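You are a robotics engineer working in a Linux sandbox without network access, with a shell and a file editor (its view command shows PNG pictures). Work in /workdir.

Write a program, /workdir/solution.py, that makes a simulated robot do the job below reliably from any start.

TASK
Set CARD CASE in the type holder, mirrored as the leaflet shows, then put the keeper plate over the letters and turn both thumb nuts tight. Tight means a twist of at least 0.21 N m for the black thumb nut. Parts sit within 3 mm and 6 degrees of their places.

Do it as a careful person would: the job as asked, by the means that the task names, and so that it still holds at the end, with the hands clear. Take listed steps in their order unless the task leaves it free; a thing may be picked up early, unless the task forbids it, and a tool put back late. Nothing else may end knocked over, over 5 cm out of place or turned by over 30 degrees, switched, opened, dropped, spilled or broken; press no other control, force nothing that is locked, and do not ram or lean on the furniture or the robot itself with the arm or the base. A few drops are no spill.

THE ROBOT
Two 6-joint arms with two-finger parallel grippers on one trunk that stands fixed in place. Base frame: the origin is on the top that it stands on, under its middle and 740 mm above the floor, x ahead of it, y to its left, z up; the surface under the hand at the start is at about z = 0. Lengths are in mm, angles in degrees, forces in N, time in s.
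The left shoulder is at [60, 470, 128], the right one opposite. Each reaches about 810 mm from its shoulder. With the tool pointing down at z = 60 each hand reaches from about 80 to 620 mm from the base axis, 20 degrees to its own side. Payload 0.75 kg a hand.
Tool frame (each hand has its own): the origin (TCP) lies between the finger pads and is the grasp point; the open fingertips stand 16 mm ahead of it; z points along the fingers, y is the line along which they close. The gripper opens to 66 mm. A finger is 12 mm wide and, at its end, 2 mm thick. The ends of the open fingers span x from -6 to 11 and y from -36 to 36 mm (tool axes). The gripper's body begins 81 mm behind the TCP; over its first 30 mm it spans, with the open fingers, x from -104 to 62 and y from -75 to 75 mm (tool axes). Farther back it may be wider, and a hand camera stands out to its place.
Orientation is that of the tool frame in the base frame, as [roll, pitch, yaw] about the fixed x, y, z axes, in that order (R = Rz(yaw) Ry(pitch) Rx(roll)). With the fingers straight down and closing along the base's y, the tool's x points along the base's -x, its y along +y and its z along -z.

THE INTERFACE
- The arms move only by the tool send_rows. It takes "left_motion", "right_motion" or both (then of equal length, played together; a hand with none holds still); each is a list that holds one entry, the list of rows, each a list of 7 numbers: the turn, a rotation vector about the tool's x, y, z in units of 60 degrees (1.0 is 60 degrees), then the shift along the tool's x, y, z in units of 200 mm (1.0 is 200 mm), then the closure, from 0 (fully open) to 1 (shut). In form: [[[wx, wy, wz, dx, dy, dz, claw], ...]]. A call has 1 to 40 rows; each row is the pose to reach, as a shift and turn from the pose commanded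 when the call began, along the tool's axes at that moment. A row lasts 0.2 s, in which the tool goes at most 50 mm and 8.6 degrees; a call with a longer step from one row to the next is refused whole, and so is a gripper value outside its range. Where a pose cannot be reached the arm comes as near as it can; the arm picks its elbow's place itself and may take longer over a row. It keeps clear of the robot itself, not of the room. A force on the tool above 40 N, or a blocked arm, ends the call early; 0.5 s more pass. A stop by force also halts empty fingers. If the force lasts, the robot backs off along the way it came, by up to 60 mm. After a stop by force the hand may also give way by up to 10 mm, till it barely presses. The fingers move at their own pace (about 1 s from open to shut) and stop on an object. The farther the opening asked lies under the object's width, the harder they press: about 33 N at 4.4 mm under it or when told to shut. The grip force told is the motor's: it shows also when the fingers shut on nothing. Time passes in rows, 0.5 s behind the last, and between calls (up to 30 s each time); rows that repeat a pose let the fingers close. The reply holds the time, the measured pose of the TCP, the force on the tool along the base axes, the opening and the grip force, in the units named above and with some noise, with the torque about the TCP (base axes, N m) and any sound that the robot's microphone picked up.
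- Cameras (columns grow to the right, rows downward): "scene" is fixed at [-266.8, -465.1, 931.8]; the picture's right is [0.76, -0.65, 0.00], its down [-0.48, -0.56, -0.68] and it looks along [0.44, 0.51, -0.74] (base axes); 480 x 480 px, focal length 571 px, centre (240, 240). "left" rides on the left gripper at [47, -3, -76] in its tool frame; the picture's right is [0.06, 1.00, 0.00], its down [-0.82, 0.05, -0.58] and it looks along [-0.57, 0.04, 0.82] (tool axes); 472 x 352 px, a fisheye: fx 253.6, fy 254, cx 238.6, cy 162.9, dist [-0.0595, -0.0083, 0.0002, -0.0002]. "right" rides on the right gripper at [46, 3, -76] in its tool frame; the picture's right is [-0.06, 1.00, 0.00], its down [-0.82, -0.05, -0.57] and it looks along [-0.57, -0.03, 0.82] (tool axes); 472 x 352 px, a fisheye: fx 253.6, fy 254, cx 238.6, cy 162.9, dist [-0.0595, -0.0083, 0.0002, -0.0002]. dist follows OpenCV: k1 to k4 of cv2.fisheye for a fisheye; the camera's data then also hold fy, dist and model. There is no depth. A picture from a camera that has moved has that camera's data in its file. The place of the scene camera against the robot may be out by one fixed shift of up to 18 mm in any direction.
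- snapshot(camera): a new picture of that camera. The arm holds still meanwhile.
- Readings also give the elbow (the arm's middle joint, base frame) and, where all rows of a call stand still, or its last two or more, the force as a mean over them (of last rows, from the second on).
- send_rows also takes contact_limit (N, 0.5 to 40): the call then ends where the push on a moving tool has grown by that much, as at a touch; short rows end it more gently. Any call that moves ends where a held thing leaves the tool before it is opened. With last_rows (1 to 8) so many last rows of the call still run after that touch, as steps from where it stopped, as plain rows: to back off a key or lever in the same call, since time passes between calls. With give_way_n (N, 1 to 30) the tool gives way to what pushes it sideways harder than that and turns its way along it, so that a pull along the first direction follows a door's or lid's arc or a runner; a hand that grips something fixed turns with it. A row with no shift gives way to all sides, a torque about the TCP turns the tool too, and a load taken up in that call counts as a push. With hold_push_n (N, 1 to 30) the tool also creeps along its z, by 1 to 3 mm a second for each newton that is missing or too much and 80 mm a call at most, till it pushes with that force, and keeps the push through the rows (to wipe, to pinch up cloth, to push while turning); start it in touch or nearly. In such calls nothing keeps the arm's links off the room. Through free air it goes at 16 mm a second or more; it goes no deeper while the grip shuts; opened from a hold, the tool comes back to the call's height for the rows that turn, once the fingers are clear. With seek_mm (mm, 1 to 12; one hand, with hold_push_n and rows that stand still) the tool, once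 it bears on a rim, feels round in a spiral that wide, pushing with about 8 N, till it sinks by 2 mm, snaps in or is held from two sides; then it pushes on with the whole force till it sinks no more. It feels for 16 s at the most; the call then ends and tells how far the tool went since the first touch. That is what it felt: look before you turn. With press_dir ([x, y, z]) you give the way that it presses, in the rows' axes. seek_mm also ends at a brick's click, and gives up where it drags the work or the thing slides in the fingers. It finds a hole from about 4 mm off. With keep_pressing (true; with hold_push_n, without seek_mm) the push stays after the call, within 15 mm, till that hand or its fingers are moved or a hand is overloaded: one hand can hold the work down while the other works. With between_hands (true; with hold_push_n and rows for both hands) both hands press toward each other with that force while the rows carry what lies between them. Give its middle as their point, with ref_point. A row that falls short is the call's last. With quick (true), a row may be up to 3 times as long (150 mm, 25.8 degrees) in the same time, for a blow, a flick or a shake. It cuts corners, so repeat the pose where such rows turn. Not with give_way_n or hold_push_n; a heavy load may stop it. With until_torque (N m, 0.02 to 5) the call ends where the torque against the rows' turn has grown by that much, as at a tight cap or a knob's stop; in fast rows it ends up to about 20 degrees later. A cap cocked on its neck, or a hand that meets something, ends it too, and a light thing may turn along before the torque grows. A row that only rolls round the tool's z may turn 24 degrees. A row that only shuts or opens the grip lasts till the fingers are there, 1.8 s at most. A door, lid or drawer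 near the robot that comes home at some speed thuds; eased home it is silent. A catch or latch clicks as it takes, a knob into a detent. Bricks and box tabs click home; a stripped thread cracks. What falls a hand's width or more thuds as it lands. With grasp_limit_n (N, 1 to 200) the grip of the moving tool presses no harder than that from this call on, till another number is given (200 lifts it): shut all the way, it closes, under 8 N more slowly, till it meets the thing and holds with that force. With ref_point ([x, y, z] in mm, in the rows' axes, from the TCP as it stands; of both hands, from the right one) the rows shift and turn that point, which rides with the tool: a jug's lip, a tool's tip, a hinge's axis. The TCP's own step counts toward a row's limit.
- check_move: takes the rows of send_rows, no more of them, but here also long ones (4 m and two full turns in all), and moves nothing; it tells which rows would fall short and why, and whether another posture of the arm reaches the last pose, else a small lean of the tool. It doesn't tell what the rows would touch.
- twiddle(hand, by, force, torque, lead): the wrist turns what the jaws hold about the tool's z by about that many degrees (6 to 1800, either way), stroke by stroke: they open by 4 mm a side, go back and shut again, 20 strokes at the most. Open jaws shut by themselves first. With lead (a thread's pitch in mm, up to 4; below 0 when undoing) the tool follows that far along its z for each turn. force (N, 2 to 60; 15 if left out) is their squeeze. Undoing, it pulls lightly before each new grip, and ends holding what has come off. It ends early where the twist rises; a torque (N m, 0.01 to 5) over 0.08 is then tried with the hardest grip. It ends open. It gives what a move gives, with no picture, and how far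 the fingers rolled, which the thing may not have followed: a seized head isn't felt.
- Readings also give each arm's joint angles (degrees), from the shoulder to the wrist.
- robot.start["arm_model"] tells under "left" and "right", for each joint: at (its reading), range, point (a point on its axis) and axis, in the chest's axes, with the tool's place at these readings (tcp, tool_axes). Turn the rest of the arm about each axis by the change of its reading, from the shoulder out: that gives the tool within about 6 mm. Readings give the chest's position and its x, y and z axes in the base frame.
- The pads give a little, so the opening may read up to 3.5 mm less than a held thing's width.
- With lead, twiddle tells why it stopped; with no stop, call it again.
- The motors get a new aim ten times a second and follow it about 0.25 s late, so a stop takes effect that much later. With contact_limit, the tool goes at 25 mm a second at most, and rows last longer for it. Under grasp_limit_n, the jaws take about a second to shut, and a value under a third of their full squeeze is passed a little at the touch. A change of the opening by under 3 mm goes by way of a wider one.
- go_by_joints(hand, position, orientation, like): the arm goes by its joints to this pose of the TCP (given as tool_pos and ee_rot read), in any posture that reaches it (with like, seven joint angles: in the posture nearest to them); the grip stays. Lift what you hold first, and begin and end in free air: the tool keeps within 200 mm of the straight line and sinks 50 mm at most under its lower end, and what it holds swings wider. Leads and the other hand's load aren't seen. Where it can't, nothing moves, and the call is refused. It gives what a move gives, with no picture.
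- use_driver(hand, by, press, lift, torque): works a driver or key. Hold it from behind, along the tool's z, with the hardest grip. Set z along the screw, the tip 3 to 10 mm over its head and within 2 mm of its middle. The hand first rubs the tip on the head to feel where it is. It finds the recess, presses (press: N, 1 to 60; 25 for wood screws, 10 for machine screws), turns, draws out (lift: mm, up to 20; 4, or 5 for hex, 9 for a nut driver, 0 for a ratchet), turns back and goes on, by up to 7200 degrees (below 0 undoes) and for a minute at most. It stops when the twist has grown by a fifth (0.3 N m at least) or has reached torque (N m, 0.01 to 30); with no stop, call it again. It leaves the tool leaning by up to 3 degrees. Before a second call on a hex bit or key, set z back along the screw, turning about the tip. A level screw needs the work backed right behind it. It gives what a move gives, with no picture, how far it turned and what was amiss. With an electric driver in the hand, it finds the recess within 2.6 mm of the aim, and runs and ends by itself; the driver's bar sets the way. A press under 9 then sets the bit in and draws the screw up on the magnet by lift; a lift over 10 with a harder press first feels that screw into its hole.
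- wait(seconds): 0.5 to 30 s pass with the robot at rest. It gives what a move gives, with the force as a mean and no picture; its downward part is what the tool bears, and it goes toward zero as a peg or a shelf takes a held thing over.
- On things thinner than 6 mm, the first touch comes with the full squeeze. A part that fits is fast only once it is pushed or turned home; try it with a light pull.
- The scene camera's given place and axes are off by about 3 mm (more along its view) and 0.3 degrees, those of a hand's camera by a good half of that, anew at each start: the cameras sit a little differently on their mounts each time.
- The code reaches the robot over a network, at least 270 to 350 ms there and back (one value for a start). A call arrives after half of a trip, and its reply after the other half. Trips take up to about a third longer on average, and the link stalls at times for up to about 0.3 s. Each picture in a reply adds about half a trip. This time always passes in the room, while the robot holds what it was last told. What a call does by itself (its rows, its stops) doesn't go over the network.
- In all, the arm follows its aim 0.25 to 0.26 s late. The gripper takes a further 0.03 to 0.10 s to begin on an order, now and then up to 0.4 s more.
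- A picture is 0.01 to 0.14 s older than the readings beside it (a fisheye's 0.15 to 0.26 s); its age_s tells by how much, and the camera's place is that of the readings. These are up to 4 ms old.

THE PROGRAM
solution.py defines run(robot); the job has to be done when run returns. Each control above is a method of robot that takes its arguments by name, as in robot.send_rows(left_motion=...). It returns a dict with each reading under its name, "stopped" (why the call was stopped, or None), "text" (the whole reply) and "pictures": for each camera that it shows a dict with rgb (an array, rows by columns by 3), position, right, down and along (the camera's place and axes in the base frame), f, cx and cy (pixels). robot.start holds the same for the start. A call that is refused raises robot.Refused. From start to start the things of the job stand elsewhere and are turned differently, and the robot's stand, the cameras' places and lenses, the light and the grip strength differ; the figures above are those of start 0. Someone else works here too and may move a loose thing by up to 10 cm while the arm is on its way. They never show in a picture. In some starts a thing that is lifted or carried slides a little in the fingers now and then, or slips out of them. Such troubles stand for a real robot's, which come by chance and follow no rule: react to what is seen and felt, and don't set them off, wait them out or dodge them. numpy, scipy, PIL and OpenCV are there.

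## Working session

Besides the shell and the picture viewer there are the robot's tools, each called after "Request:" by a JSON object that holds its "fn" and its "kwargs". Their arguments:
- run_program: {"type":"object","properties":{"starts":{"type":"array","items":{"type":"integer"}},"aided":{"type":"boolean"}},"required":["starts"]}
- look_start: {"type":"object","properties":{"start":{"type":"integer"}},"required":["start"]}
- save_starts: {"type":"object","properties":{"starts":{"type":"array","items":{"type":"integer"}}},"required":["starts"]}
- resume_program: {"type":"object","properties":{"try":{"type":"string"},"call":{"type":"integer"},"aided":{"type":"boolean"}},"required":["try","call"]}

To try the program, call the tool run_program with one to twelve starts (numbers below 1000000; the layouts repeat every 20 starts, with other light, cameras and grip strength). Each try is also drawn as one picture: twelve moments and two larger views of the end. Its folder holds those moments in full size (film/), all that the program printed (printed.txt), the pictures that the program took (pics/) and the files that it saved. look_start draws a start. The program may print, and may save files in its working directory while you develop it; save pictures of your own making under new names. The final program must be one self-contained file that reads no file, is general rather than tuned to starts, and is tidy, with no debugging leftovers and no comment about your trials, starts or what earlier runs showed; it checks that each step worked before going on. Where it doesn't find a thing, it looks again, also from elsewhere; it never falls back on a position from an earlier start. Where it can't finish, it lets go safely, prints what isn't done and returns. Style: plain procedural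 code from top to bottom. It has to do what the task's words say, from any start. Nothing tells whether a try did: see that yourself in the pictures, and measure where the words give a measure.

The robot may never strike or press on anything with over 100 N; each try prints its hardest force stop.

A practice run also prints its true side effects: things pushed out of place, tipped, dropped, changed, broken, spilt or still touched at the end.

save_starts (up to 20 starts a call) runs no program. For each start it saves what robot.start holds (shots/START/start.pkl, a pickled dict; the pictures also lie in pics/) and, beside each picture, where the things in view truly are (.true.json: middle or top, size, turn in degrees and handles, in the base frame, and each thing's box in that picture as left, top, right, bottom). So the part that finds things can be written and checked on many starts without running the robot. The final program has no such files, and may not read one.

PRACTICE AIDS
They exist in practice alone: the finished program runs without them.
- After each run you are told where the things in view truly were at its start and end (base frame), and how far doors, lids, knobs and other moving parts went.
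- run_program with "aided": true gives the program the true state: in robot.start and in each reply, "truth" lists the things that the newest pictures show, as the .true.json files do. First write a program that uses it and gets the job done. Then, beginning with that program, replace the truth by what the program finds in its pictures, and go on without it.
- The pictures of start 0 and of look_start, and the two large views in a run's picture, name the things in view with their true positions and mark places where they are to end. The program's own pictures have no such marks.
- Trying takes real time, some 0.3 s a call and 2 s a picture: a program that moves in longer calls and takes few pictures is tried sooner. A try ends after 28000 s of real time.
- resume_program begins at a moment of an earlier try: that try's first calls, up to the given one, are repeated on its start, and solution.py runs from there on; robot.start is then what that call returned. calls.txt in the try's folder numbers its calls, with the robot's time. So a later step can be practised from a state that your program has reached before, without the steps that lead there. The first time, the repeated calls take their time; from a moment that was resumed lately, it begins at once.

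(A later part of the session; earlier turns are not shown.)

```bash
cd /workdir && ls && cat build.sh && wc -l src/* && cat src/a_head.py src/b_move.py
```

```text
an1.py
an2.py
an3.py
an4.py
an5.py
an6.py
an7.py
an8.py
ba0.py
build.sh
core.py
dev.py
fing.py
gl.pkl
gl0.py
hh.py
hold.pkl
kin0.py
lib0.py
lib1.py
mont.py
pics
runs
shots
solution.py
src
st_.py
start0
v
vis0.py
vis1.py
#!/bin/bash
cd /workdir; cat src/[a-h]_*.py > core.py; if [ -n "$1" ]; then cat core.py src/dbg.py $(for t in "$@"; do echo src/$t.py; done) > solution.py; else cp core.py solution.py; fi; python3 -c "import solution"
  171 src/a_head.py
  200 src/b_move.py
  161 src/c_see.py
  138 src/d_cal.py
   33 src/dbg.py
  161 src/e_things.py
  147 src/f_handle.py
    7 src/full.py
  207 src/g_job.py
   54 src/h_run.py
   12 src/t1.py
   19 src/t2.py
   65 src/t3.py
 1375 total
"""Sets CARD CASE in the type holder, lays the keeper plate on and tightens both thumb nuts.

Lengths are in mm and angles in degrees. A pose is a 4 x 4 matrix. The origin of each thing lies
in the middle of its underside. The joint readings are offset against the true arm, so each arm is
first calibrated on the holder; "read" poses are those that the robot tells, all others are true.
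"""
from itertools import islice

import cv2
import numpy as np
from numpy.linalg import inv, norm
from scipy import ndimage
from scipy.optimize import least_squares
from scipy.spatial.transform import Rotation

# The arm.
SHOULDER = np.array([60.0, 470.0, 0.0])
ELBOW_SET, UPPER_ARM, FOREARM, HAND = 59.55, 300.0, 300.0, 199.7
JOINT_LOW = np.array([-150, -75, 26, -85, 14, -163])
JOINT_HIGH = np.array([150, 66, 168, 85, 121, 163])
SAG = np.array([0.0, -0.5, -0.3, 0.0, -0.2, 0.0])
FRICTION = np.array([0.25, 0.6, 0.35, 0.22, 0.22, 0.22])
WIDEST = 66.0
FINGERTIP = np.array([3.6, 0.0, 16.3])
HULL = np.array([(x, y, z) for x, ys, zs in ((-104, (-35, 35), (-85, -135)),
                                             (-45, (-75, 0, 75), (-81, -112)),
                                             (10, (-75, 75), (-81, -112)),
                                             (62, (-22, 22), (-72, -112)),
                                             (-45, (-35, 35), (-160, -200)),
                                             (45, (-35, 35), (-160, -200)))
                 for y in ys for z in zs], float)

# The holder: x across its slots and away from the robot, y along them.
HOLDER_HALF, TAB_HALF, HOLDER_TOP = (34.1, 78.0), (12.0, 96.0), 18.0
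SLOT_X, SLOT_HALF_LENGTH, SLOT_HALF_WIDTH, SLOT_FLOOR = (14.85, -15.15), (32.9, 30.6), 10.1, 6.0
STUD_Y, STUD_TOP = 60.0, 38.0
WORDS = ("CARD", "CASE")

# The letter blocks: x along the row, y toward the head of the (mirrored) letter.
FOOT_HALF, FOOT_TOP, BODY_HALF, BODY_TOP, FACE_TOP = 9.5, 12.0, 7.5, 25.0, 26.5
WIDTH = {"C": 15.6, "A": 17.3, "R": 14.9, "D": 16.4, "S": 13.6, "E": 13.2, "N": 17.1, "P": 13.7}
GLYPH = {
    "C": [[(-6.7, 5.2), (-3.6, 6.4), (-1.0, 6.5), (4.2, 4.7), (6.6, 0), (4.2, -4.7), (-1.0, -6.5),
           (-3.6, -6.4), (-6.7, -5.2), (-6.7, -2.4), (-2.2, -4.2), (1.6, -3.0), (3.3, 0), (1.6, 3.0),
           (-2.2, 4.2), (-6.7, 2.4)]],
    "A": [[(-1.1, 6.5), (1.1, 6.5), (7.5, -6.5), (4.2, -6.5), (2.5, -2.9), (-2.5, -2.9), (-4.2, -6.5),
           (-7.5, -6.5)], [(0, 2.4), (1.4, -0.6), (-1.4, -0.6)]],
    "R": [[(6.3, 6.5), (6.3, -6.5), (3.1, -6.5), (3.1, -1.1), (1.1, -1.9), (-2.3, -6.5), (-6.3, -6.5),
           (-1.3, -0.4), (-2.6, 0.8), (-3.2, 2.5), (-1.8, 5.5), (1.6, 6.5)],
          [(3.1, 4.0), (3.1, 1.1), (0.7, 1.4), (0.1, 2.6), (0.8, 3.7)]],
    "D": [[(7.1, 6.5), (7.1, -6.5), (0.5, -6.5), (-4.7, -4.5), (-7.1, 0), (-4.7, 4.5), (0.5, 6.5)],
          [(3.9, 4.0), (3.9, -4.0), (0.9, -4.0), (-2.4, -2.7), (-3.7, 0), (-2.4, 2.7), (0.9, 4.0)]],
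    "S": [[(-5.1, 5.4), (-1.9, 6.5), (0.9, 6.5), (4.2, 5.4), (5.6, 2.9), (4.5, 1.4), (-1.9, -2.9),
           (-1.2, -3.9), (0.9, -4.1), (5.4, -2.1), (5.4, -5.4), (2.4, -6.5), (-0.8, -6.5), (-4.2, -5.4),
           (-5.6, -3.0), (-4.5, -1.3), (2.0, 3.2), (1.2, 4.0), (-1.1, 4.1), (-5.1, 2.2)]],
    "E": [[(5.2, 6.5), (5.2, -6.5), (-5.2, -6.5), (-5.2, -4.0), (2.0, -4.0), (2.0, -1.2), (-3.8, -1.2),
           (-3.8, 1.3), (2.0, 1.3), (2.0, 4.0), (-5.2, 4.0), (-5.2, 6.5)]],
    "N": [[(-7.4, 6.5), (-4.1, 6.5), (-4.1, -2.3), (4.4, 6.5), (7.4, 6.5), (7.4, -6.5), (4.1, -6.5),
           (4.1, 2.3), (-4.4, -6.5), (-7.4, -6.5)]],
    "P": [[(5.5, 6.5), (5.5, -6.5), (2.2, -6.5), (2.2, -1.0), (0, -1.0), (-4.0, 0.3), (-5.6, 2.8),
           (-4.0, 5.3), (0, 6.5)], [(2.2, 4.1), (2.2, 1.5), (-1.0, 1.7), (-2.1, 2.8), (-1.0, 3.9)]],
}

# The keeper plate (axes as the holder's) and the thumb nuts.
PLATE_HALF, PLATE_THICK, REST_TOP = (28.0, 76.0), 8.0, 14.0
NUT_RADIUS, NUT_WAIST, NUT_TOP = 14.0, 6.0, 15.0
TIGHT = 0.36

# The leaflet: x from its front foot toward its back.
LEAFLET_HALF_WIDTH, LEAFLET_DEPTH, LEAFLET_TOP, LEAFLET_LEAN = 210.0, 195.0, 265.0, 0.5


class Setback(Exception):
    """A step did not work out."""


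# ---------------------------------------------------------------------------------------------
# Geometry

def shift(x=0.0, y=0.0, z=0.0):
    pose = np.eye(4)
    pose[:3, 3] = x, y, z
    return pose


def turn(axis, angle):
    i, j = {"x": (1, 2), "y": (2, 0), "z": (0, 1)}[axis]
    pose = np.eye(4)
    pose[i, i] = pose[j, j] = np.cos(np.radians(angle))
    pose[j, i] = np.sin(np.radians(angle))
    pose[i, j] = -pose[j, i]
    return pose


def from_six(six):
    pose = shift(*six[:3])
    pose[:3, :3] = cv2.Rodrigues(np.radians(six[3:6]))[0]
    return pose


def to_six(pose):
    return np.r_[pose[:3, 3], Rotation.from_matrix(pose[:3, :3]).as_rotvec(degrees=True)]


def apply(pose, points):
    return np.asarray(points, float) @ pose[:3, :3].T + pose[:3, 3]


def heading(vector):
    return np.degrees(np.arctan2(vector[1], vector[0]))


def wrap(angle):
    return (angle + 180) % 360 - 180


def apart(a, b):
    """Level distance between two poses."""
    return norm(a[:2, 3] - b[:2, 3])


def angle_between(a, b):
    return np.degrees(np.arccos(np.clip((np.sum(a[:3, :3] * b[:3, :3]) - 1) / 2, -1, 1)))


def level(pose, z):
    return shift(pose[0, 3], pose[1, 3], z) @ turn("z", heading(pose[:, 0]))


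def downward(yaw, tilt=0.0):
    """Fingers down, the camera on the side of yaw. A tilt over 0 raises the camera."""
    return turn("z", yaw) @ turn("x", 180) @ turn("y", tilt)


def links(arm, q):
    """Poses of the elbow and of the tool."""
    elbow = shift(*arm["shoulder"]) @ turn("z", q[0]) @ turn("y", q[1]) @ shift(ELBOW_SET, 0, UPPER_ARM)
    wrist = elbow @ turn("y", q[2]) @ shift(z=FOREARM)
    return elbow, wrist @ turn("z", q[3]) @ turn("y", q[4]) @ turn("z", q[5]) @ shift(z=HAND)


def forward(arm, q):
    return links(arm, q)[1]


def joints(arm, pose):
    wrist = pose[:3, 3] - HAND * pose[:3, 2] - arm["shoulder"]
    upper, skew = np.hypot(UPPER_ARM, ELBOW_SET), heading((UPPER_ARM, ELBOW_SET))
    bend = np.arccos(np.clip((wrist @ wrist - upper ** 2 - FOREARM ** 2) / (2 * upper * FOREARM), -1, 1))
    lift = heading((wrist[2], norm(wrist[:2])))
    lift -= heading((upper + FOREARM * np.cos(bend), FOREARM * np.sin(bend)))
    rest = (turn("z", heading(wrist)) @ turn("y", lift + np.degrees(bend))).T @ pose
    return np.array([heading(wrist), lift - skew, np.degrees(bend) + skew, heading(rest[:, 2]),
                     heading((rest[2, 2], norm(rest[:2, 2]))), heading((-rest[2, 0], rest[2, 1]))])


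def inward(arm, pose):
    """The direction from a place to the arm's shoulder."""
    return heading(arm["shoulder"] - pose[:3, 3])


def read_pose(reply, name):
    pose = shift(*reply[name + "_tool_pos"])
    pose[:3, :3] = Rotation.from_euler("xyz", reply[name + "_ee_rot"], degrees=True).as_matrix()
    return pose


def tool(arm):
    return forward(arm, arm["read"] + arm["offsets"])


# ---------------------------------------------------------------------------------------------
# Moving

def make_arm(robot, name, side):
    pose = read_pose(robot.start, name)
    mount = inv(pose) @ told_camera(robot.start["pictures"][name])
    arm = {"robot": robot, "name": name, "side": side, "offsets": np.zeros(6), "opening": WIDEST,
           "load": None, "parked": True,
           "shoulder": SHOULDER * (1, side, 1) + np.round(robot.start["chest position"]),
           "told_mount": mount, "finger_mount": mount, "mount": mount,
           "lead": np.c_[SAG, FRICTION], "lead_doubt": np.tile(np.diag([0.1, 0.02]), (6, 1, 1))}
    note(arm, robot.start)
    arm["aim"] = arm["read"] + SAG
    return arm


def note(arm, reply):
    arm["reply"] = reply
    arm["read"] = joints(arm, read_pose(reply, arm["name"]))
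    arm["width"] = reply[arm["name"] + "_gripper_width"]


def rows_for(arm, aims):
    back, rows, last = inv(forward(arm, arm["aim"])), [], np.zeros(3)
    for aim in aims:
        six = to_six(back @ forward(arm, aim))
        other_way = six[3:] * (1 - 360 / max(norm(six[3:]), 1e-9))
        last = min((six[3:], other_way), key=lambda spin: norm(spin - last))
        rows.append(np.r_[last / 60, six[:3] / 200, 1 - arm["opening"] / WIDEST].tolist())
    return {arm["name"] + "_motion": [rows]}


def send(arm, aims, **options):
    """One call of rows, given as joint aims. Returns whether it ran to its end."""
    reply = arm["robot"].send_rows(**rows_for(arm, aims), **options)
    note(arm, reply)
    cut_short = reply["stopped"] or any("out of reach" in key for key in reply)
    arm["aim"] = arm["read"] if cut_short else aims[-1]
    return not cut_short


def learn_lead(arm, way, travel):
    """Kalman step for each joint's sag and friction, from where it came to rest."""
    for j in range(6):
        doubt = arm["lead_doubt"][j]
        doubt += np.diag([0.02 + 0.002 * travel, 0.01 + 0.0003 * travel]) ** 2
        if way[j]:
            slope = np.array([1.0, way[j]])
            gain = doubt @ slope / (slope @ doubt @ slope + 0.01)
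            arm["lead"][j] += gain * np.clip(arm["aim"][j] - arm["read"][j] - slope @ arm["lead"][j], -1, 1)
            arm["lead"][j, 1] = np.clip(arm["lead"][j, 1], 0.05, 2 * FRICTION[j])
            doubt -= np.outer(gain, slope @ doubt)


def follow(arm, path, opening=None, free=True, **options):
    """Takes the tool through the poses, aiming each joint ahead by its sag and friction.

    free tells that nothing is touched on the way. Returns whether the move ran to its end.
    """
    if opening is not None:
        arm["opening"] = min(opening, WIDEST)
    begin, at, way, aims = tool(arm), arm["read"], np.zeros(6), [arm["aim"]]
    for pose in path:
        goal = joints(arm, pose) - arm["offsets"]
        moves = (abs(goal - at) > 0.1) | ((goal - at) * way > 0)
        way, at = np.where(moves, np.sign(goal - at), way), np.where(moves, goal, at)
        aim = at + arm["lead"][:, 0] + way * arm["lead"][:, 1]
        last, new = forward(arm, aims[-1]), forward(arm, aim)
        parts = 1 + int(max(norm(new[:3, 3] - last[:3, 3]) / 45, angle_between(last, new) / 8))
        aims += list(np.linspace(aims[-1], aim, parts + 1)[1:])
    aims, before = aims[1:] + aims[-1:], arm["read"]
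    while aims:
        first = forward(arm, arm["aim"])
        fits = [angle_between(first, forward(arm, q)) < 165 for q in aims[:40]] + [False]
        part, aims = aims[:fits.index(False)], aims[fits.index(False):]
        if not send(arm, part, **options):
            return False
    if free:
        learn_lead(arm, way * (abs(arm["read"] - before) > 0.05), norm(tool(arm)[:3, 3] - begin[:3, 3]))
    return True


def line(arm, a, b, pace=30.0):
    """Poses on the straight way from a to b, eased at both ends; pace is in mm a row."""
    qa, qb = joints(arm, a), joints(arm, b)
    swing = max(abs(qb - qa).max(), angle_between(a, b))
    count = 1 + int(1.25 * max(norm(b[:3, 3] - a[:3, 3]) / pace, swing / 7))
    path = []
    for t in np.arange(1, count + 1) / count:
        t = 0.5 * t + 0.5 * t * t * (3 - 2 * t)
        path.append(forward(arm, qa + t * (qb - qa)))
        path[-1][:3, 3] = a[:3, 3] + t * (b[:3, 3] - a[:3, 3])
    return path


def lines(arm, poses, pace=30.0):
    return [pose for a, b in zip(poses, poses[1:]) for pose in line(arm, a, b, pace)]


def glide(arm, *poses, pace=10.0, **options):
    if not follow(arm, lines(arm, [tool(arm), *poses], pace), **options):
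        raise Setback(f"the {arm['name']} arm was stopped on its way")


def settle(arm, pose, within=1.0):
    for _ in range(4):
        if norm(tool(arm)[:3, 3] - pose[:3, 3]) < within and angle_between(tool(arm), pose) < 0.6:
            break
        glide(arm, pose)


def set_fingers(arm, opening, **options):
    rows = 3 + int(abs(opening - arm["width"]) / 10)
    follow(arm, [tool(arm)] * rows, opening, free=False, **options)


def reachable(arm, pose):
    q = joints(arm, pose) - arm["offsets"]
    return bool(np.all(q > JOINT_LOW) and np.all(q < JOINT_HIGH))


def room(world, arm, pose):
    """How far hand and forearm stay from the leaflet, the mast and the arm's own foot."""
    if not reachable(arm, pose):
        return -100.0
    hand = np.vstack([apply(pose, HULL), apply(pose, [(0, 38, 16), (0, -38, 16)])])
    forearm = np.linspace(links(arm, joints(arm, pose))[0][:3, 3], apply(pose, (0, 0, -HAND)), 6)
    points = np.vstack([hand, forearm])
    radius = np.r_[np.zeros(len(hand)), np.full(6, 45.0)]
    x, y, z = apply(inv(world["leaflet"]), points).T
    leaflet = np.max([(LEAFLET_LEAN * z - x) * 0.9, x - LEAFLET_DEPTH, abs(y) - LEAFLET_HALF_WIDTH,
                      z - LEAFLET_TOP], axis=0)
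    mast = norm(points[:, :2], axis=1) - 22
    foot = np.maximum(norm(hand[:, :2] - arm["shoulder"][:2], axis=1) - 55, hand[:, 2] - 170)
    return min((leaflet - radius).min(), (mast - radius).min(), foot.min(), hand[:-2, 2].min() - 35)


def route(world, arm, goal):
    """A clear way through the air: straight if that can be, else by way of points in between."""
    start = tool(arm)
    need = min(30.0, room(world, arm, start) - 3, room(world, arm, goal) - 3)
    ways, dice = [[start, goal]], np.random.default_rng(0)
    for k in range(160):
        between = []
        for t in ((0.5,), (0.0, 1.0))[k % 2]:
            spot = start[:3, 3] + t * (goal[:3, 3] - start[:3, 3])
            spot = shift(*spot + np.r_[dice.normal(0, 30 + k / 2, 2), dice.uniform(0, 40 + k)])
            roll = (1 - t) * joints(arm, start)[5] + t * joints(arm, goal)[5]
            between.append(spot @ downward(inward(arm, spot) - roll * dice.uniform(0.5, 1)))
        ways.append([start, *between, goal])
    ways.sort(key=lambda way: sum(norm(a[:3, 3] - b[:3, 3]) + 30 for a, b in zip(way, way[1:])))
    for way in ways:
        if all(room(world, arm, pose) >= need for pose in way[1:-1]):
            path = lines(arm, way)
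            if all(room(world, arm, pose) >= need for pose in path):
                return path
    return None


def allowed(arm, path):
    """Whether the robot, which keeps clear of itself, would go this way."""
    aims = [joints(arm, pose) - arm["offsets"] + arm["lead"][:, 0] for pose in path]
    try:
        return not any("fall short" in key for key in arm["robot"].check_move(**rows_for(arm, aims)))
    except arm["robot"].Refused:
        return False


def travel(world, arm, goal, then=(), opening=None):
    """Goes to the goal if it, and the poses to be taken next, are clear. Returns whether it did."""
    if min(room(world, arm, pose) for pose in (goal, *then)) < 10:
        return False
    for other in world["arms"]:
        if other is not arm and not other["parked"]:
            park(world, other)
    path = route(world, arm, goal)
    if opening is not None:
        arm["opening"] = opening
    margins = [shift(x, y, -5) @ pose for pose in then for x, y in ((6, 6), (-6, 6), (-6, -6), (6, -6))]
    if path is None or not allowed(arm, path[::-1 - len(path) // 25][::-1] + margins):
        return False
    arm["parked"] = False
    if not follow(arm, path):
        raise Setback(f"the {arm['name']} arm was stopped on its way")
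    return True


def aloft(arm, bearing=-15.0, radius=200.0):
    """A pose above everything on the table; without a bearing, the one where the arm waits."""
    return (shift(*arm["shoulder"][:2], LEAFLET_TOP + 50) @ turn("z", -arm["side"] * bearing)
            @ shift(radius) @ downward(180, 10))


def park(world, arm):
    path = route(world, arm, aloft(arm))
    if path is None or not follow(arm, path):
        raise Setback(f"the {arm['name']} arm can't get out of the way")
    arm["parked"] = True
```

```bash
cd /workdir && cat src/c_see.py src/d_cal.py
```

```text
# ---------------------------------------------------------------------------------------------
# Seeing

def told_camera(picture):
    pose = shift(*picture["position"])
    pose[:3, :3] = Rotation.from_matrix(np.c_[picture["right"], picture["down"], picture["along"]]).as_matrix()
    return pose


def camera(view):
    arm = view["arm"]
    return forward(arm, view["read"] + arm["offsets"]) @ arm["mount"]


def project(view, points):
    """Pixels of points that are given in the camera's axes."""
    off_axis = norm(points[..., :2], axis=-1) + 1e-9
    angle = np.minimum(np.arctan2(off_axis, points[..., 2]), 1.6)
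    scale = angle * np.polyval([*view["dist"][::-1], 1], angle ** 2) / off_axis
    return points[..., :2] * scale[..., None] * (view["f"], view["fy"]) + (view["cx"], view["cy"])


def sample(layer, pixels):
    return cv2.remap(layer.astype(np.float32), pixels.astype(np.float32), None, cv2.INTER_LINEAR)


def clear_part(view):
    """Mask of what is neither finger nor the rim of the lens."""
    height, width = view["rgb"].shape[:2]
    mask = cv2.circle(np.zeros((height, width), np.uint8), (int(view["cx"]), int(view["cy"])), 222, 1, -1)
    for side in (1, -1):
        corners = np.array([(-36, 9.6, -80), (-19.4, 5, -34), (-1.3, 0, 16.3), (8.6, 0, 16.3),
                            (8.6, 2, 16.3), (17.5, 19.6, -22)])
        corners = (corners + (0, view["width"] / 2, 0)) * (1, side, 1)
        pixels = project(view, apply(inv(view["arm"]["mount"]), corners))
        edge = width * (side > 0)
        outline = np.vstack([pixels, (edge, pixels[-1, 1] - 15), (edge, height)]).astype(np.int32)
        cv2.fillPoly(mask, [outline], 0)
        cv2.polylines(mask, [outline], True, 0, 5)
    mask[-12:] = 0
    return mask > 0


def classify(view):
    """Adds masks for the materials; colours are judged against the green of the table."""
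    soft = cv2.GaussianBlur(view["rgb"].astype(np.float32), (0, 0), 0.7) + 4
    red, blue = np.log(soft[..., 0] / soft[..., 1]), np.log(soft[..., 2] / soft[..., 1])
    clear = clear_part(view)
    green = clear & (red + blue < -0.2) & (red < -0.08) & (red > -0.8) & (abs(blue + 0.25) < 0.35)
    if green.sum() < 200:
        green = clear
    red, blue = red - np.median(red[green]), blue - np.median(blue[green])
    light = soft.max(axis=-1) / np.median(soft[..., 1][green])
    r, g, b = cv2.split(view["rgb"].astype(np.float32) * 100 / np.median(soft[..., 1][green]))
    view.update(clear=clear, light=(r + g + b) / 3, bluish=b - r, greenish=2 * g - r - b)
    view["table"] = clear & (abs(red) < 0.12) & (abs(blue) < 0.1)
    view["brass"] = clear & (red > 0.18) & (red - blue > 0.42) & (light > 0.18)
    view["blue"] = clear & (blue > 0.45) & (blue - red > 0.55) & (light > 0.25)
    plain = clear & (red + blue > 0.26) & ~view["brass"] & ~view["blue"]
    view["grey"], view["black"] = plain & (light > 0.7), plain & (light < 0.8)
    return view


def look(arm):
    view = dict(arm["robot"].snapshot(camera=arm["name"])["pictures"][arm["name"]])
    view.update(arm=arm, width=arm["width"], read=arm["read"])
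    return classify(view)


def plan_view(view, layer, plane, half, step):
    """The layer as it lies on the xy plane of a pose: columns along x, rows along y."""
    ticks = np.arange(-round(half / step), round(half / step) + 1) * step
    x, y = np.meshgrid(ticks, ticks)
    return sample(layer, project(view, apply(inv(camera(view)) @ plane, np.dstack([x, y, 0 * x]))))


def stencil(polygons, half, step):
    """A picture of filled polygons, laid out as in plan_view."""
    size = 2 * np.round(np.array(half) / step).astype(int) + 1
    fine = np.zeros(size[::-1] * 8, np.uint8)
    cv2.fillPoly(fine, [np.round(np.array(p) * 8 / step + size * 4 - 0.5).astype(np.int32) for p in polygons], 1)
    return cv2.resize(fine.astype(np.float32), tuple(size.tolist()), interpolation=cv2.INTER_AREA)


def box(half_x, half_y, x=0.0):
    return [(x - half_x, half_y), (x + half_x, half_y), (x + half_x, -half_y), (x - half_x, -half_y)]


def ring(radius, y=0.0):
    return [(radius * np.sin(a), y + radius * np.cos(a)) for a in np.arange(32) * np.pi / 16]


def match(plan, step, pattern, angles, method=cv2.TM_CCORR):
    """Score and pose (in the plan's axes) of the best fit of a pattern."""
    best, middle = (-np.inf, None), (len(plan) - 1) / 2
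    for angle in angles:
        turned = cv2.warpAffine(plan, cv2.getRotationMatrix2D((middle, middle), float(angle), 1), plan.shape)
        _, score, _, corner = cv2.minMaxLoc(cv2.matchTemplate(turned, pattern, method))
        if score > best[0]:
            spot = (np.array(corner) + (np.array(pattern.shape[::-1]) - 1) / 2 - middle) * step
            best = score, turn("z", angle) @ shift(*spot)
    return best


def outline(polygons, z, gap):
    """Edge points (place, outward direction) of a level shape; later polygons are its holes."""
    edges = []
    for k, polygon in enumerate(polygons):
        corners = np.array(polygon, float)
        sense = np.sign(cv2.contourArea(corners.astype(np.float32), oriented=True)) * (1 if k else -1)
        for a, b in zip(corners, np.roll(corners, -1, axis=0)):
            along = (b - a) / norm(b - a)
            outward = sense * np.array([-along[1], along[0]])
            count = max(1, round(norm(b - a) / gap))
            edges += [(*a + (b - a) * (i + 0.5) / count, z, *along, 0, *outward, 0) for i in range(count)]
    return np.array(edges)


def find_edges(view, seen, edges, layer, inside, reach):
    """For each edge point: the nearby pixel where the layer falls off outward, its normal, and if found."""
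    pixels = project(view, apply(seen, edges[:, :3]))
    along = project(view, apply(seen, edges[:, :3] + 0.1 * edges[:, 3:6])) - pixels
    outward = project(view, apply(seen, edges[:, :3] + 0.1 * edges[:, 6:])) - pixels
    normals = along[:, ::-1] * (1, -1) / norm(along, axis=1)[:, None]
    normals *= np.sign(np.sum(normals * outward, axis=1))[:, None]
    steps = np.arange(-round(2 * reach) - 4, round(2 * reach) + 5) / 2
    probes = pixels[:, None] + steps[:, None] * normals[:, None]
    fall = -2 * ndimage.gaussian_filter1d(sample(layer, probes), 1.3, axis=1, order=1)
    peaks = (fall > np.roll(fall, 1, 1)) & (fall >= np.roll(fall, -1, 1)) & (abs(steps) <= reach)
    if inside is not None:
        peaks &= sample(inside, probes - 2 * normals[:, None]) > 0.5
        peaks &= sample(view["clear"], probes + normals[:, None]) > 0.5
    scores = np.where(peaks, fall * np.exp(-0.5 * (steps / reach) ** 2), 0)
    each, best = np.arange(len(edges)), np.clip(scores.argmax(axis=1), 1, len(steps) - 2)
    before, peak, after = fall[each, best - 1], fall[each, best], fall[each, best + 1]
    found = steps[best] + 0.25 * (after - before) / np.maximum(2 * peak - before - after, 1e-6)
    return pixels + found[:, None] * normals, normals, scores[each, best] > 3


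def fit_edges(view, seen, parts, doubt, reaches):
    """Refines a pose in the camera's axes. parts are (edges, layer, inside mask).

    Returns the pose, its covariance and the share of the edge points that lie on an edge.
    """
    six, doubt = np.zeros(6), np.array(doubt, float)
    points = np.vstack([part[0] for part in parts])[:, :3]
    for reach in reaches:
        finds = [find_edges(view, seen @ from_six(six), *part, reach) for part in parts]
        pixels, normals, found = (np.concatenate(column) for column in zip(*finds))
        misses = np.array([np.sum((project(view, apply(seen @ from_six(six + nudge), points)) - pixels) * normals, 1)
                           for nudge in np.vstack([np.zeros(6), np.diag(doubt) / 1000])])[:, found]
        miss, slope, step = misses[0], 1000 * (misses[1:] - misses[0]), np.zeros(6)
        for _ in range(6):
            weight = 1 / (1 + ((miss + step @ slope) / (reach / 5)) ** 2) / (reach / 3) ** 2
            grip = (slope * weight) @ slope.T + np.eye(6)
            step = -np.linalg.solve(grip, (slope * weight) @ miss + six / doubt)
        six = six + step * doubt
    share = np.sum(abs(miss + step @ slope) < 0.8) / len(points)
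    return seen @ from_six(six), inv(grip) * np.outer(doubt, doubt), share


# ---------------------------------------------------------------------------------------------
# Getting to know the arms and the table

def fit_fingers(view):
    """Finds how the camera truly sits on the hand, from the edges of the fingers."""
    arm, edges = view["arm"], []
    for a, b, into, count in (((-1.29, -0.07, 16.3), (-19.39, 4.96, -34), (1, 1, 0), 20),
                              ((-1.29, -0.07, 16.3), (8.59, -0.07, 16.3), (0, 1, 0), 5),
                              ((8.59, 1.84, 16.3), (16.54, 19.59, -24), (-1, 0, -0.3), 20)):
        for point in np.linspace(a, b, count + 2)[1:-1] + (0, view["width"] / 2, 0):
            edge = np.r_[point, np.subtract(b, a) / 50, into]
            edges += [edge, edge * np.tile((1, -1, 1), 3)]
    seen, _, share = fit_edges(view, inv(arm["told_mount"]), [(np.array(edges), view["light"], None)],
                               (3, 3, 3, 0.01, 0.01, 0.01), (14, 10, 6, 4, 3, 2))
    return share, inv(seen)


def survey(arm):
    """Pictures of the arm's half of the table, from above everything that stands on it."""
    views = []
    for bearing, radius in ((70, 170), (85, 330), (62, 360), (42, 280), (15, 170)):
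        glide(arm, aloft(arm, bearing, radius), pace=30, opening=WIDEST)
        views.append(look(arm))
    glide(arm, aloft(arm), pace=30)
    return views


def fit_mount(arm, views):
    fits = sorted((fit_fingers(view) for view in views if view["arm"] is arm), key=lambda fit: -fit[0])[:3]
    arm["mount"] = arm["finger_mount"] = fits[0][1]
    arm["mount"][:3, 3] = np.median([mount[:3, 3] for _, mount in fits], axis=0)


HOLDER_EDGES = outline([box(*HOLDER_HALF)] + [box(SLOT_HALF_WIDTH, half, x)
                                               for half, x in zip(SLOT_HALF_LENGTH, SLOT_X)], HOLDER_TOP, 2.5)


def fit_holder(view, guess, search):
    """Looks for the holder within search mm of the guess; notes it in the view if it is found."""
    guesses, doubt = [guess], (2, 2, 2, 1, 1, 1)
    if search:
        plan = plan_view(view, 1.0 * view["grey"] - view["table"], guess @ shift(z=HOLDER_TOP), search + 100, 2.0)
        pattern = 2 * stencil([box(*HOLDER_HALF)], (54, 98), 2.0) - 1
        rough = guess @ match(plan, 2.0, pattern, range(-14, 15, 2))[1]
        guesses, doubt = [guess] + [rough @ shift(y=y) for y in (-12, -6, 0, 6, 12)], (10, 10, 10, 4, 4, 4)
    parts = [(HOLDER_EDGES, view["light"], view["grey"])]
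    seen, spread, share = max((fit_edges(view, inv(camera(view)) @ pose, parts, doubt, (7, 5, 4, 3, 2, 2))
                               for pose in guesses), key=lambda fit: fit[2])
    view["share"] = share
    if share > (0.55 if search else 0.18):
        sight = np.r_[inv(seen)[:3, 3], 0, 0, 0]
        slack = np.diag([0.002 * norm(sight)] * 3 + [0.2, 0.4, 0.12]) ** 2
        slack += np.outer(sight, sight) * (norm(sight) / 50000) ** 2
        view["holder"] = seen, inv(np.linalg.cholesky(spread + slack))
    return "holder" in view


def calibrate(world):
    """Joint offsets, camera mounts and the holder's place that agree best with all its sightings."""
    doubt = np.array([1.5, 0.7, 0.7, 4, 4, 4, 0.3, 0.3, 0.3, 0.2, 0.2, 0.2])

    def misfit(numbers):
        world["holder"] = shift(*numbers[:2]) @ turn("z", numbers[2])
        for arm, own in zip(world["arms"], numbers[3:].reshape(2, 12) * doubt):
            arm["offsets"], arm["mount"] = own[:6], from_six(own[6:]) @ arm["finger_mount"]
        errors = [view["holder"][1] @ to_six(inv(camera(view) @ view["holder"][0]) @ world["holder"])
                  for view in world["sightings"]]
        return np.concatenate([error / (1 + error @ error / 30) ** 0.25 for error in errors] + [numbers[3:]])

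    world["numbers"] = least_squares(misfit, world["numbers"], method="lm", max_nfev=300).x
    misfit(world["numbers"])


def find_holder(world, views):
    middle = shift(250, 0, 0)
    found = [view for view in views if fit_holder(view, middle, 250)]
    places = [camera(view) @ view["holder"][0] for view in found]
    if not found:
        raise Setback("the type holder is not to be seen")
    place = min(places, key=lambda a: sum(min(apart(a, b), 100) for b in places))
    world["sightings"] = [view for view, other in zip(found, places) if apart(place, other) < 110]
    world["numbers"] = np.r_[place[:2, 3], heading(place[:, 0]), np.zeros(24)]
    calibrate(world)


def aimed_at(arm, spot, yaw, tilt, distance, above=8.0):
    """The tool pose whose camera has the spot that far off and so many degrees above its middle."""
    pose = downward(yaw, tilt)
    return shift(*spot - apply(pose @ arm["mount"] @ turn("x", above), (0, 0, distance))) @ pose


def study_holder(world, arm):
    seen = 0
    for swing, tilt, distance in ((0, 0, 230), (0, -15, 180), (50, 10, 180), (90, 15, 190), (0, 20, 170),
                                  (-50, 10, 180), (-90, 15, 190)):
        yaw = inward(arm, world["holder"]) + swing
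        if travel(world, arm, aimed_at(arm, apply(world["holder"], (0, 0, HOLDER_TOP)), yaw, tilt, distance)):
            view = look(arm)
            if fit_holder(view, world["holder"], 50):
                world["sightings"].append(view)
                calibrate(world)
                seen += 1
    if seen < 2:
        raise Setback(f"the {arm['name']} hand can't make out the type holder")


TABLE, TABLE_HALF, TABLE_STEP = shift(300, 0, 0), 600, 2.0


def mosaic(views, name, z):
    """For each place on the table: in what share of the pictures that show it a material lies there."""
    plane = TABLE @ shift(z=z)
    layers = sum(plan_view(view, np.dstack([view[name], view["clear"]]), plane, TABLE_HALF, TABLE_STEP)
                 for view in views)
    return layers[..., 0] / np.maximum(layers[..., 1], 0.5)


def find_leaflet(views):
    bare = mosaic(views, "table", 0) > 0.1
    plan = np.where(bare, -1, mosaic(views, "grey", 0))[::2, ::2].astype(np.float32)
    pattern = 2 * stencil([box(30, LEAFLET_HALF_WIDTH, 30)], (50, LEAFLET_HALF_WIDTH + 30), 2 * TABLE_STEP) - 1
    return TABLE @ match(plan, 2 * TABLE_STEP, pattern, range(-24, 25, 2))[1]


def get_ready(robot, world):
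    world["arms"] = [make_arm(robot, "left", 1), make_arm(robot, "right", -1)]
    glide(world["arms"][1], aloft(world["arms"][1], 45, 200), aloft(world["arms"][1]), pace=30)
    views = world["views"] = []
    for arm in world["arms"]:
        views += survey(arm)
        fit_mount(arm, views)
    find_holder(world, [classify(view) for view in views])
    for arm in world["arms"]:
        world["leaflet"] = find_leaflet(views)
        study_holder(world, arm)
    world["leaflet"] = find_leaflet(views)
```

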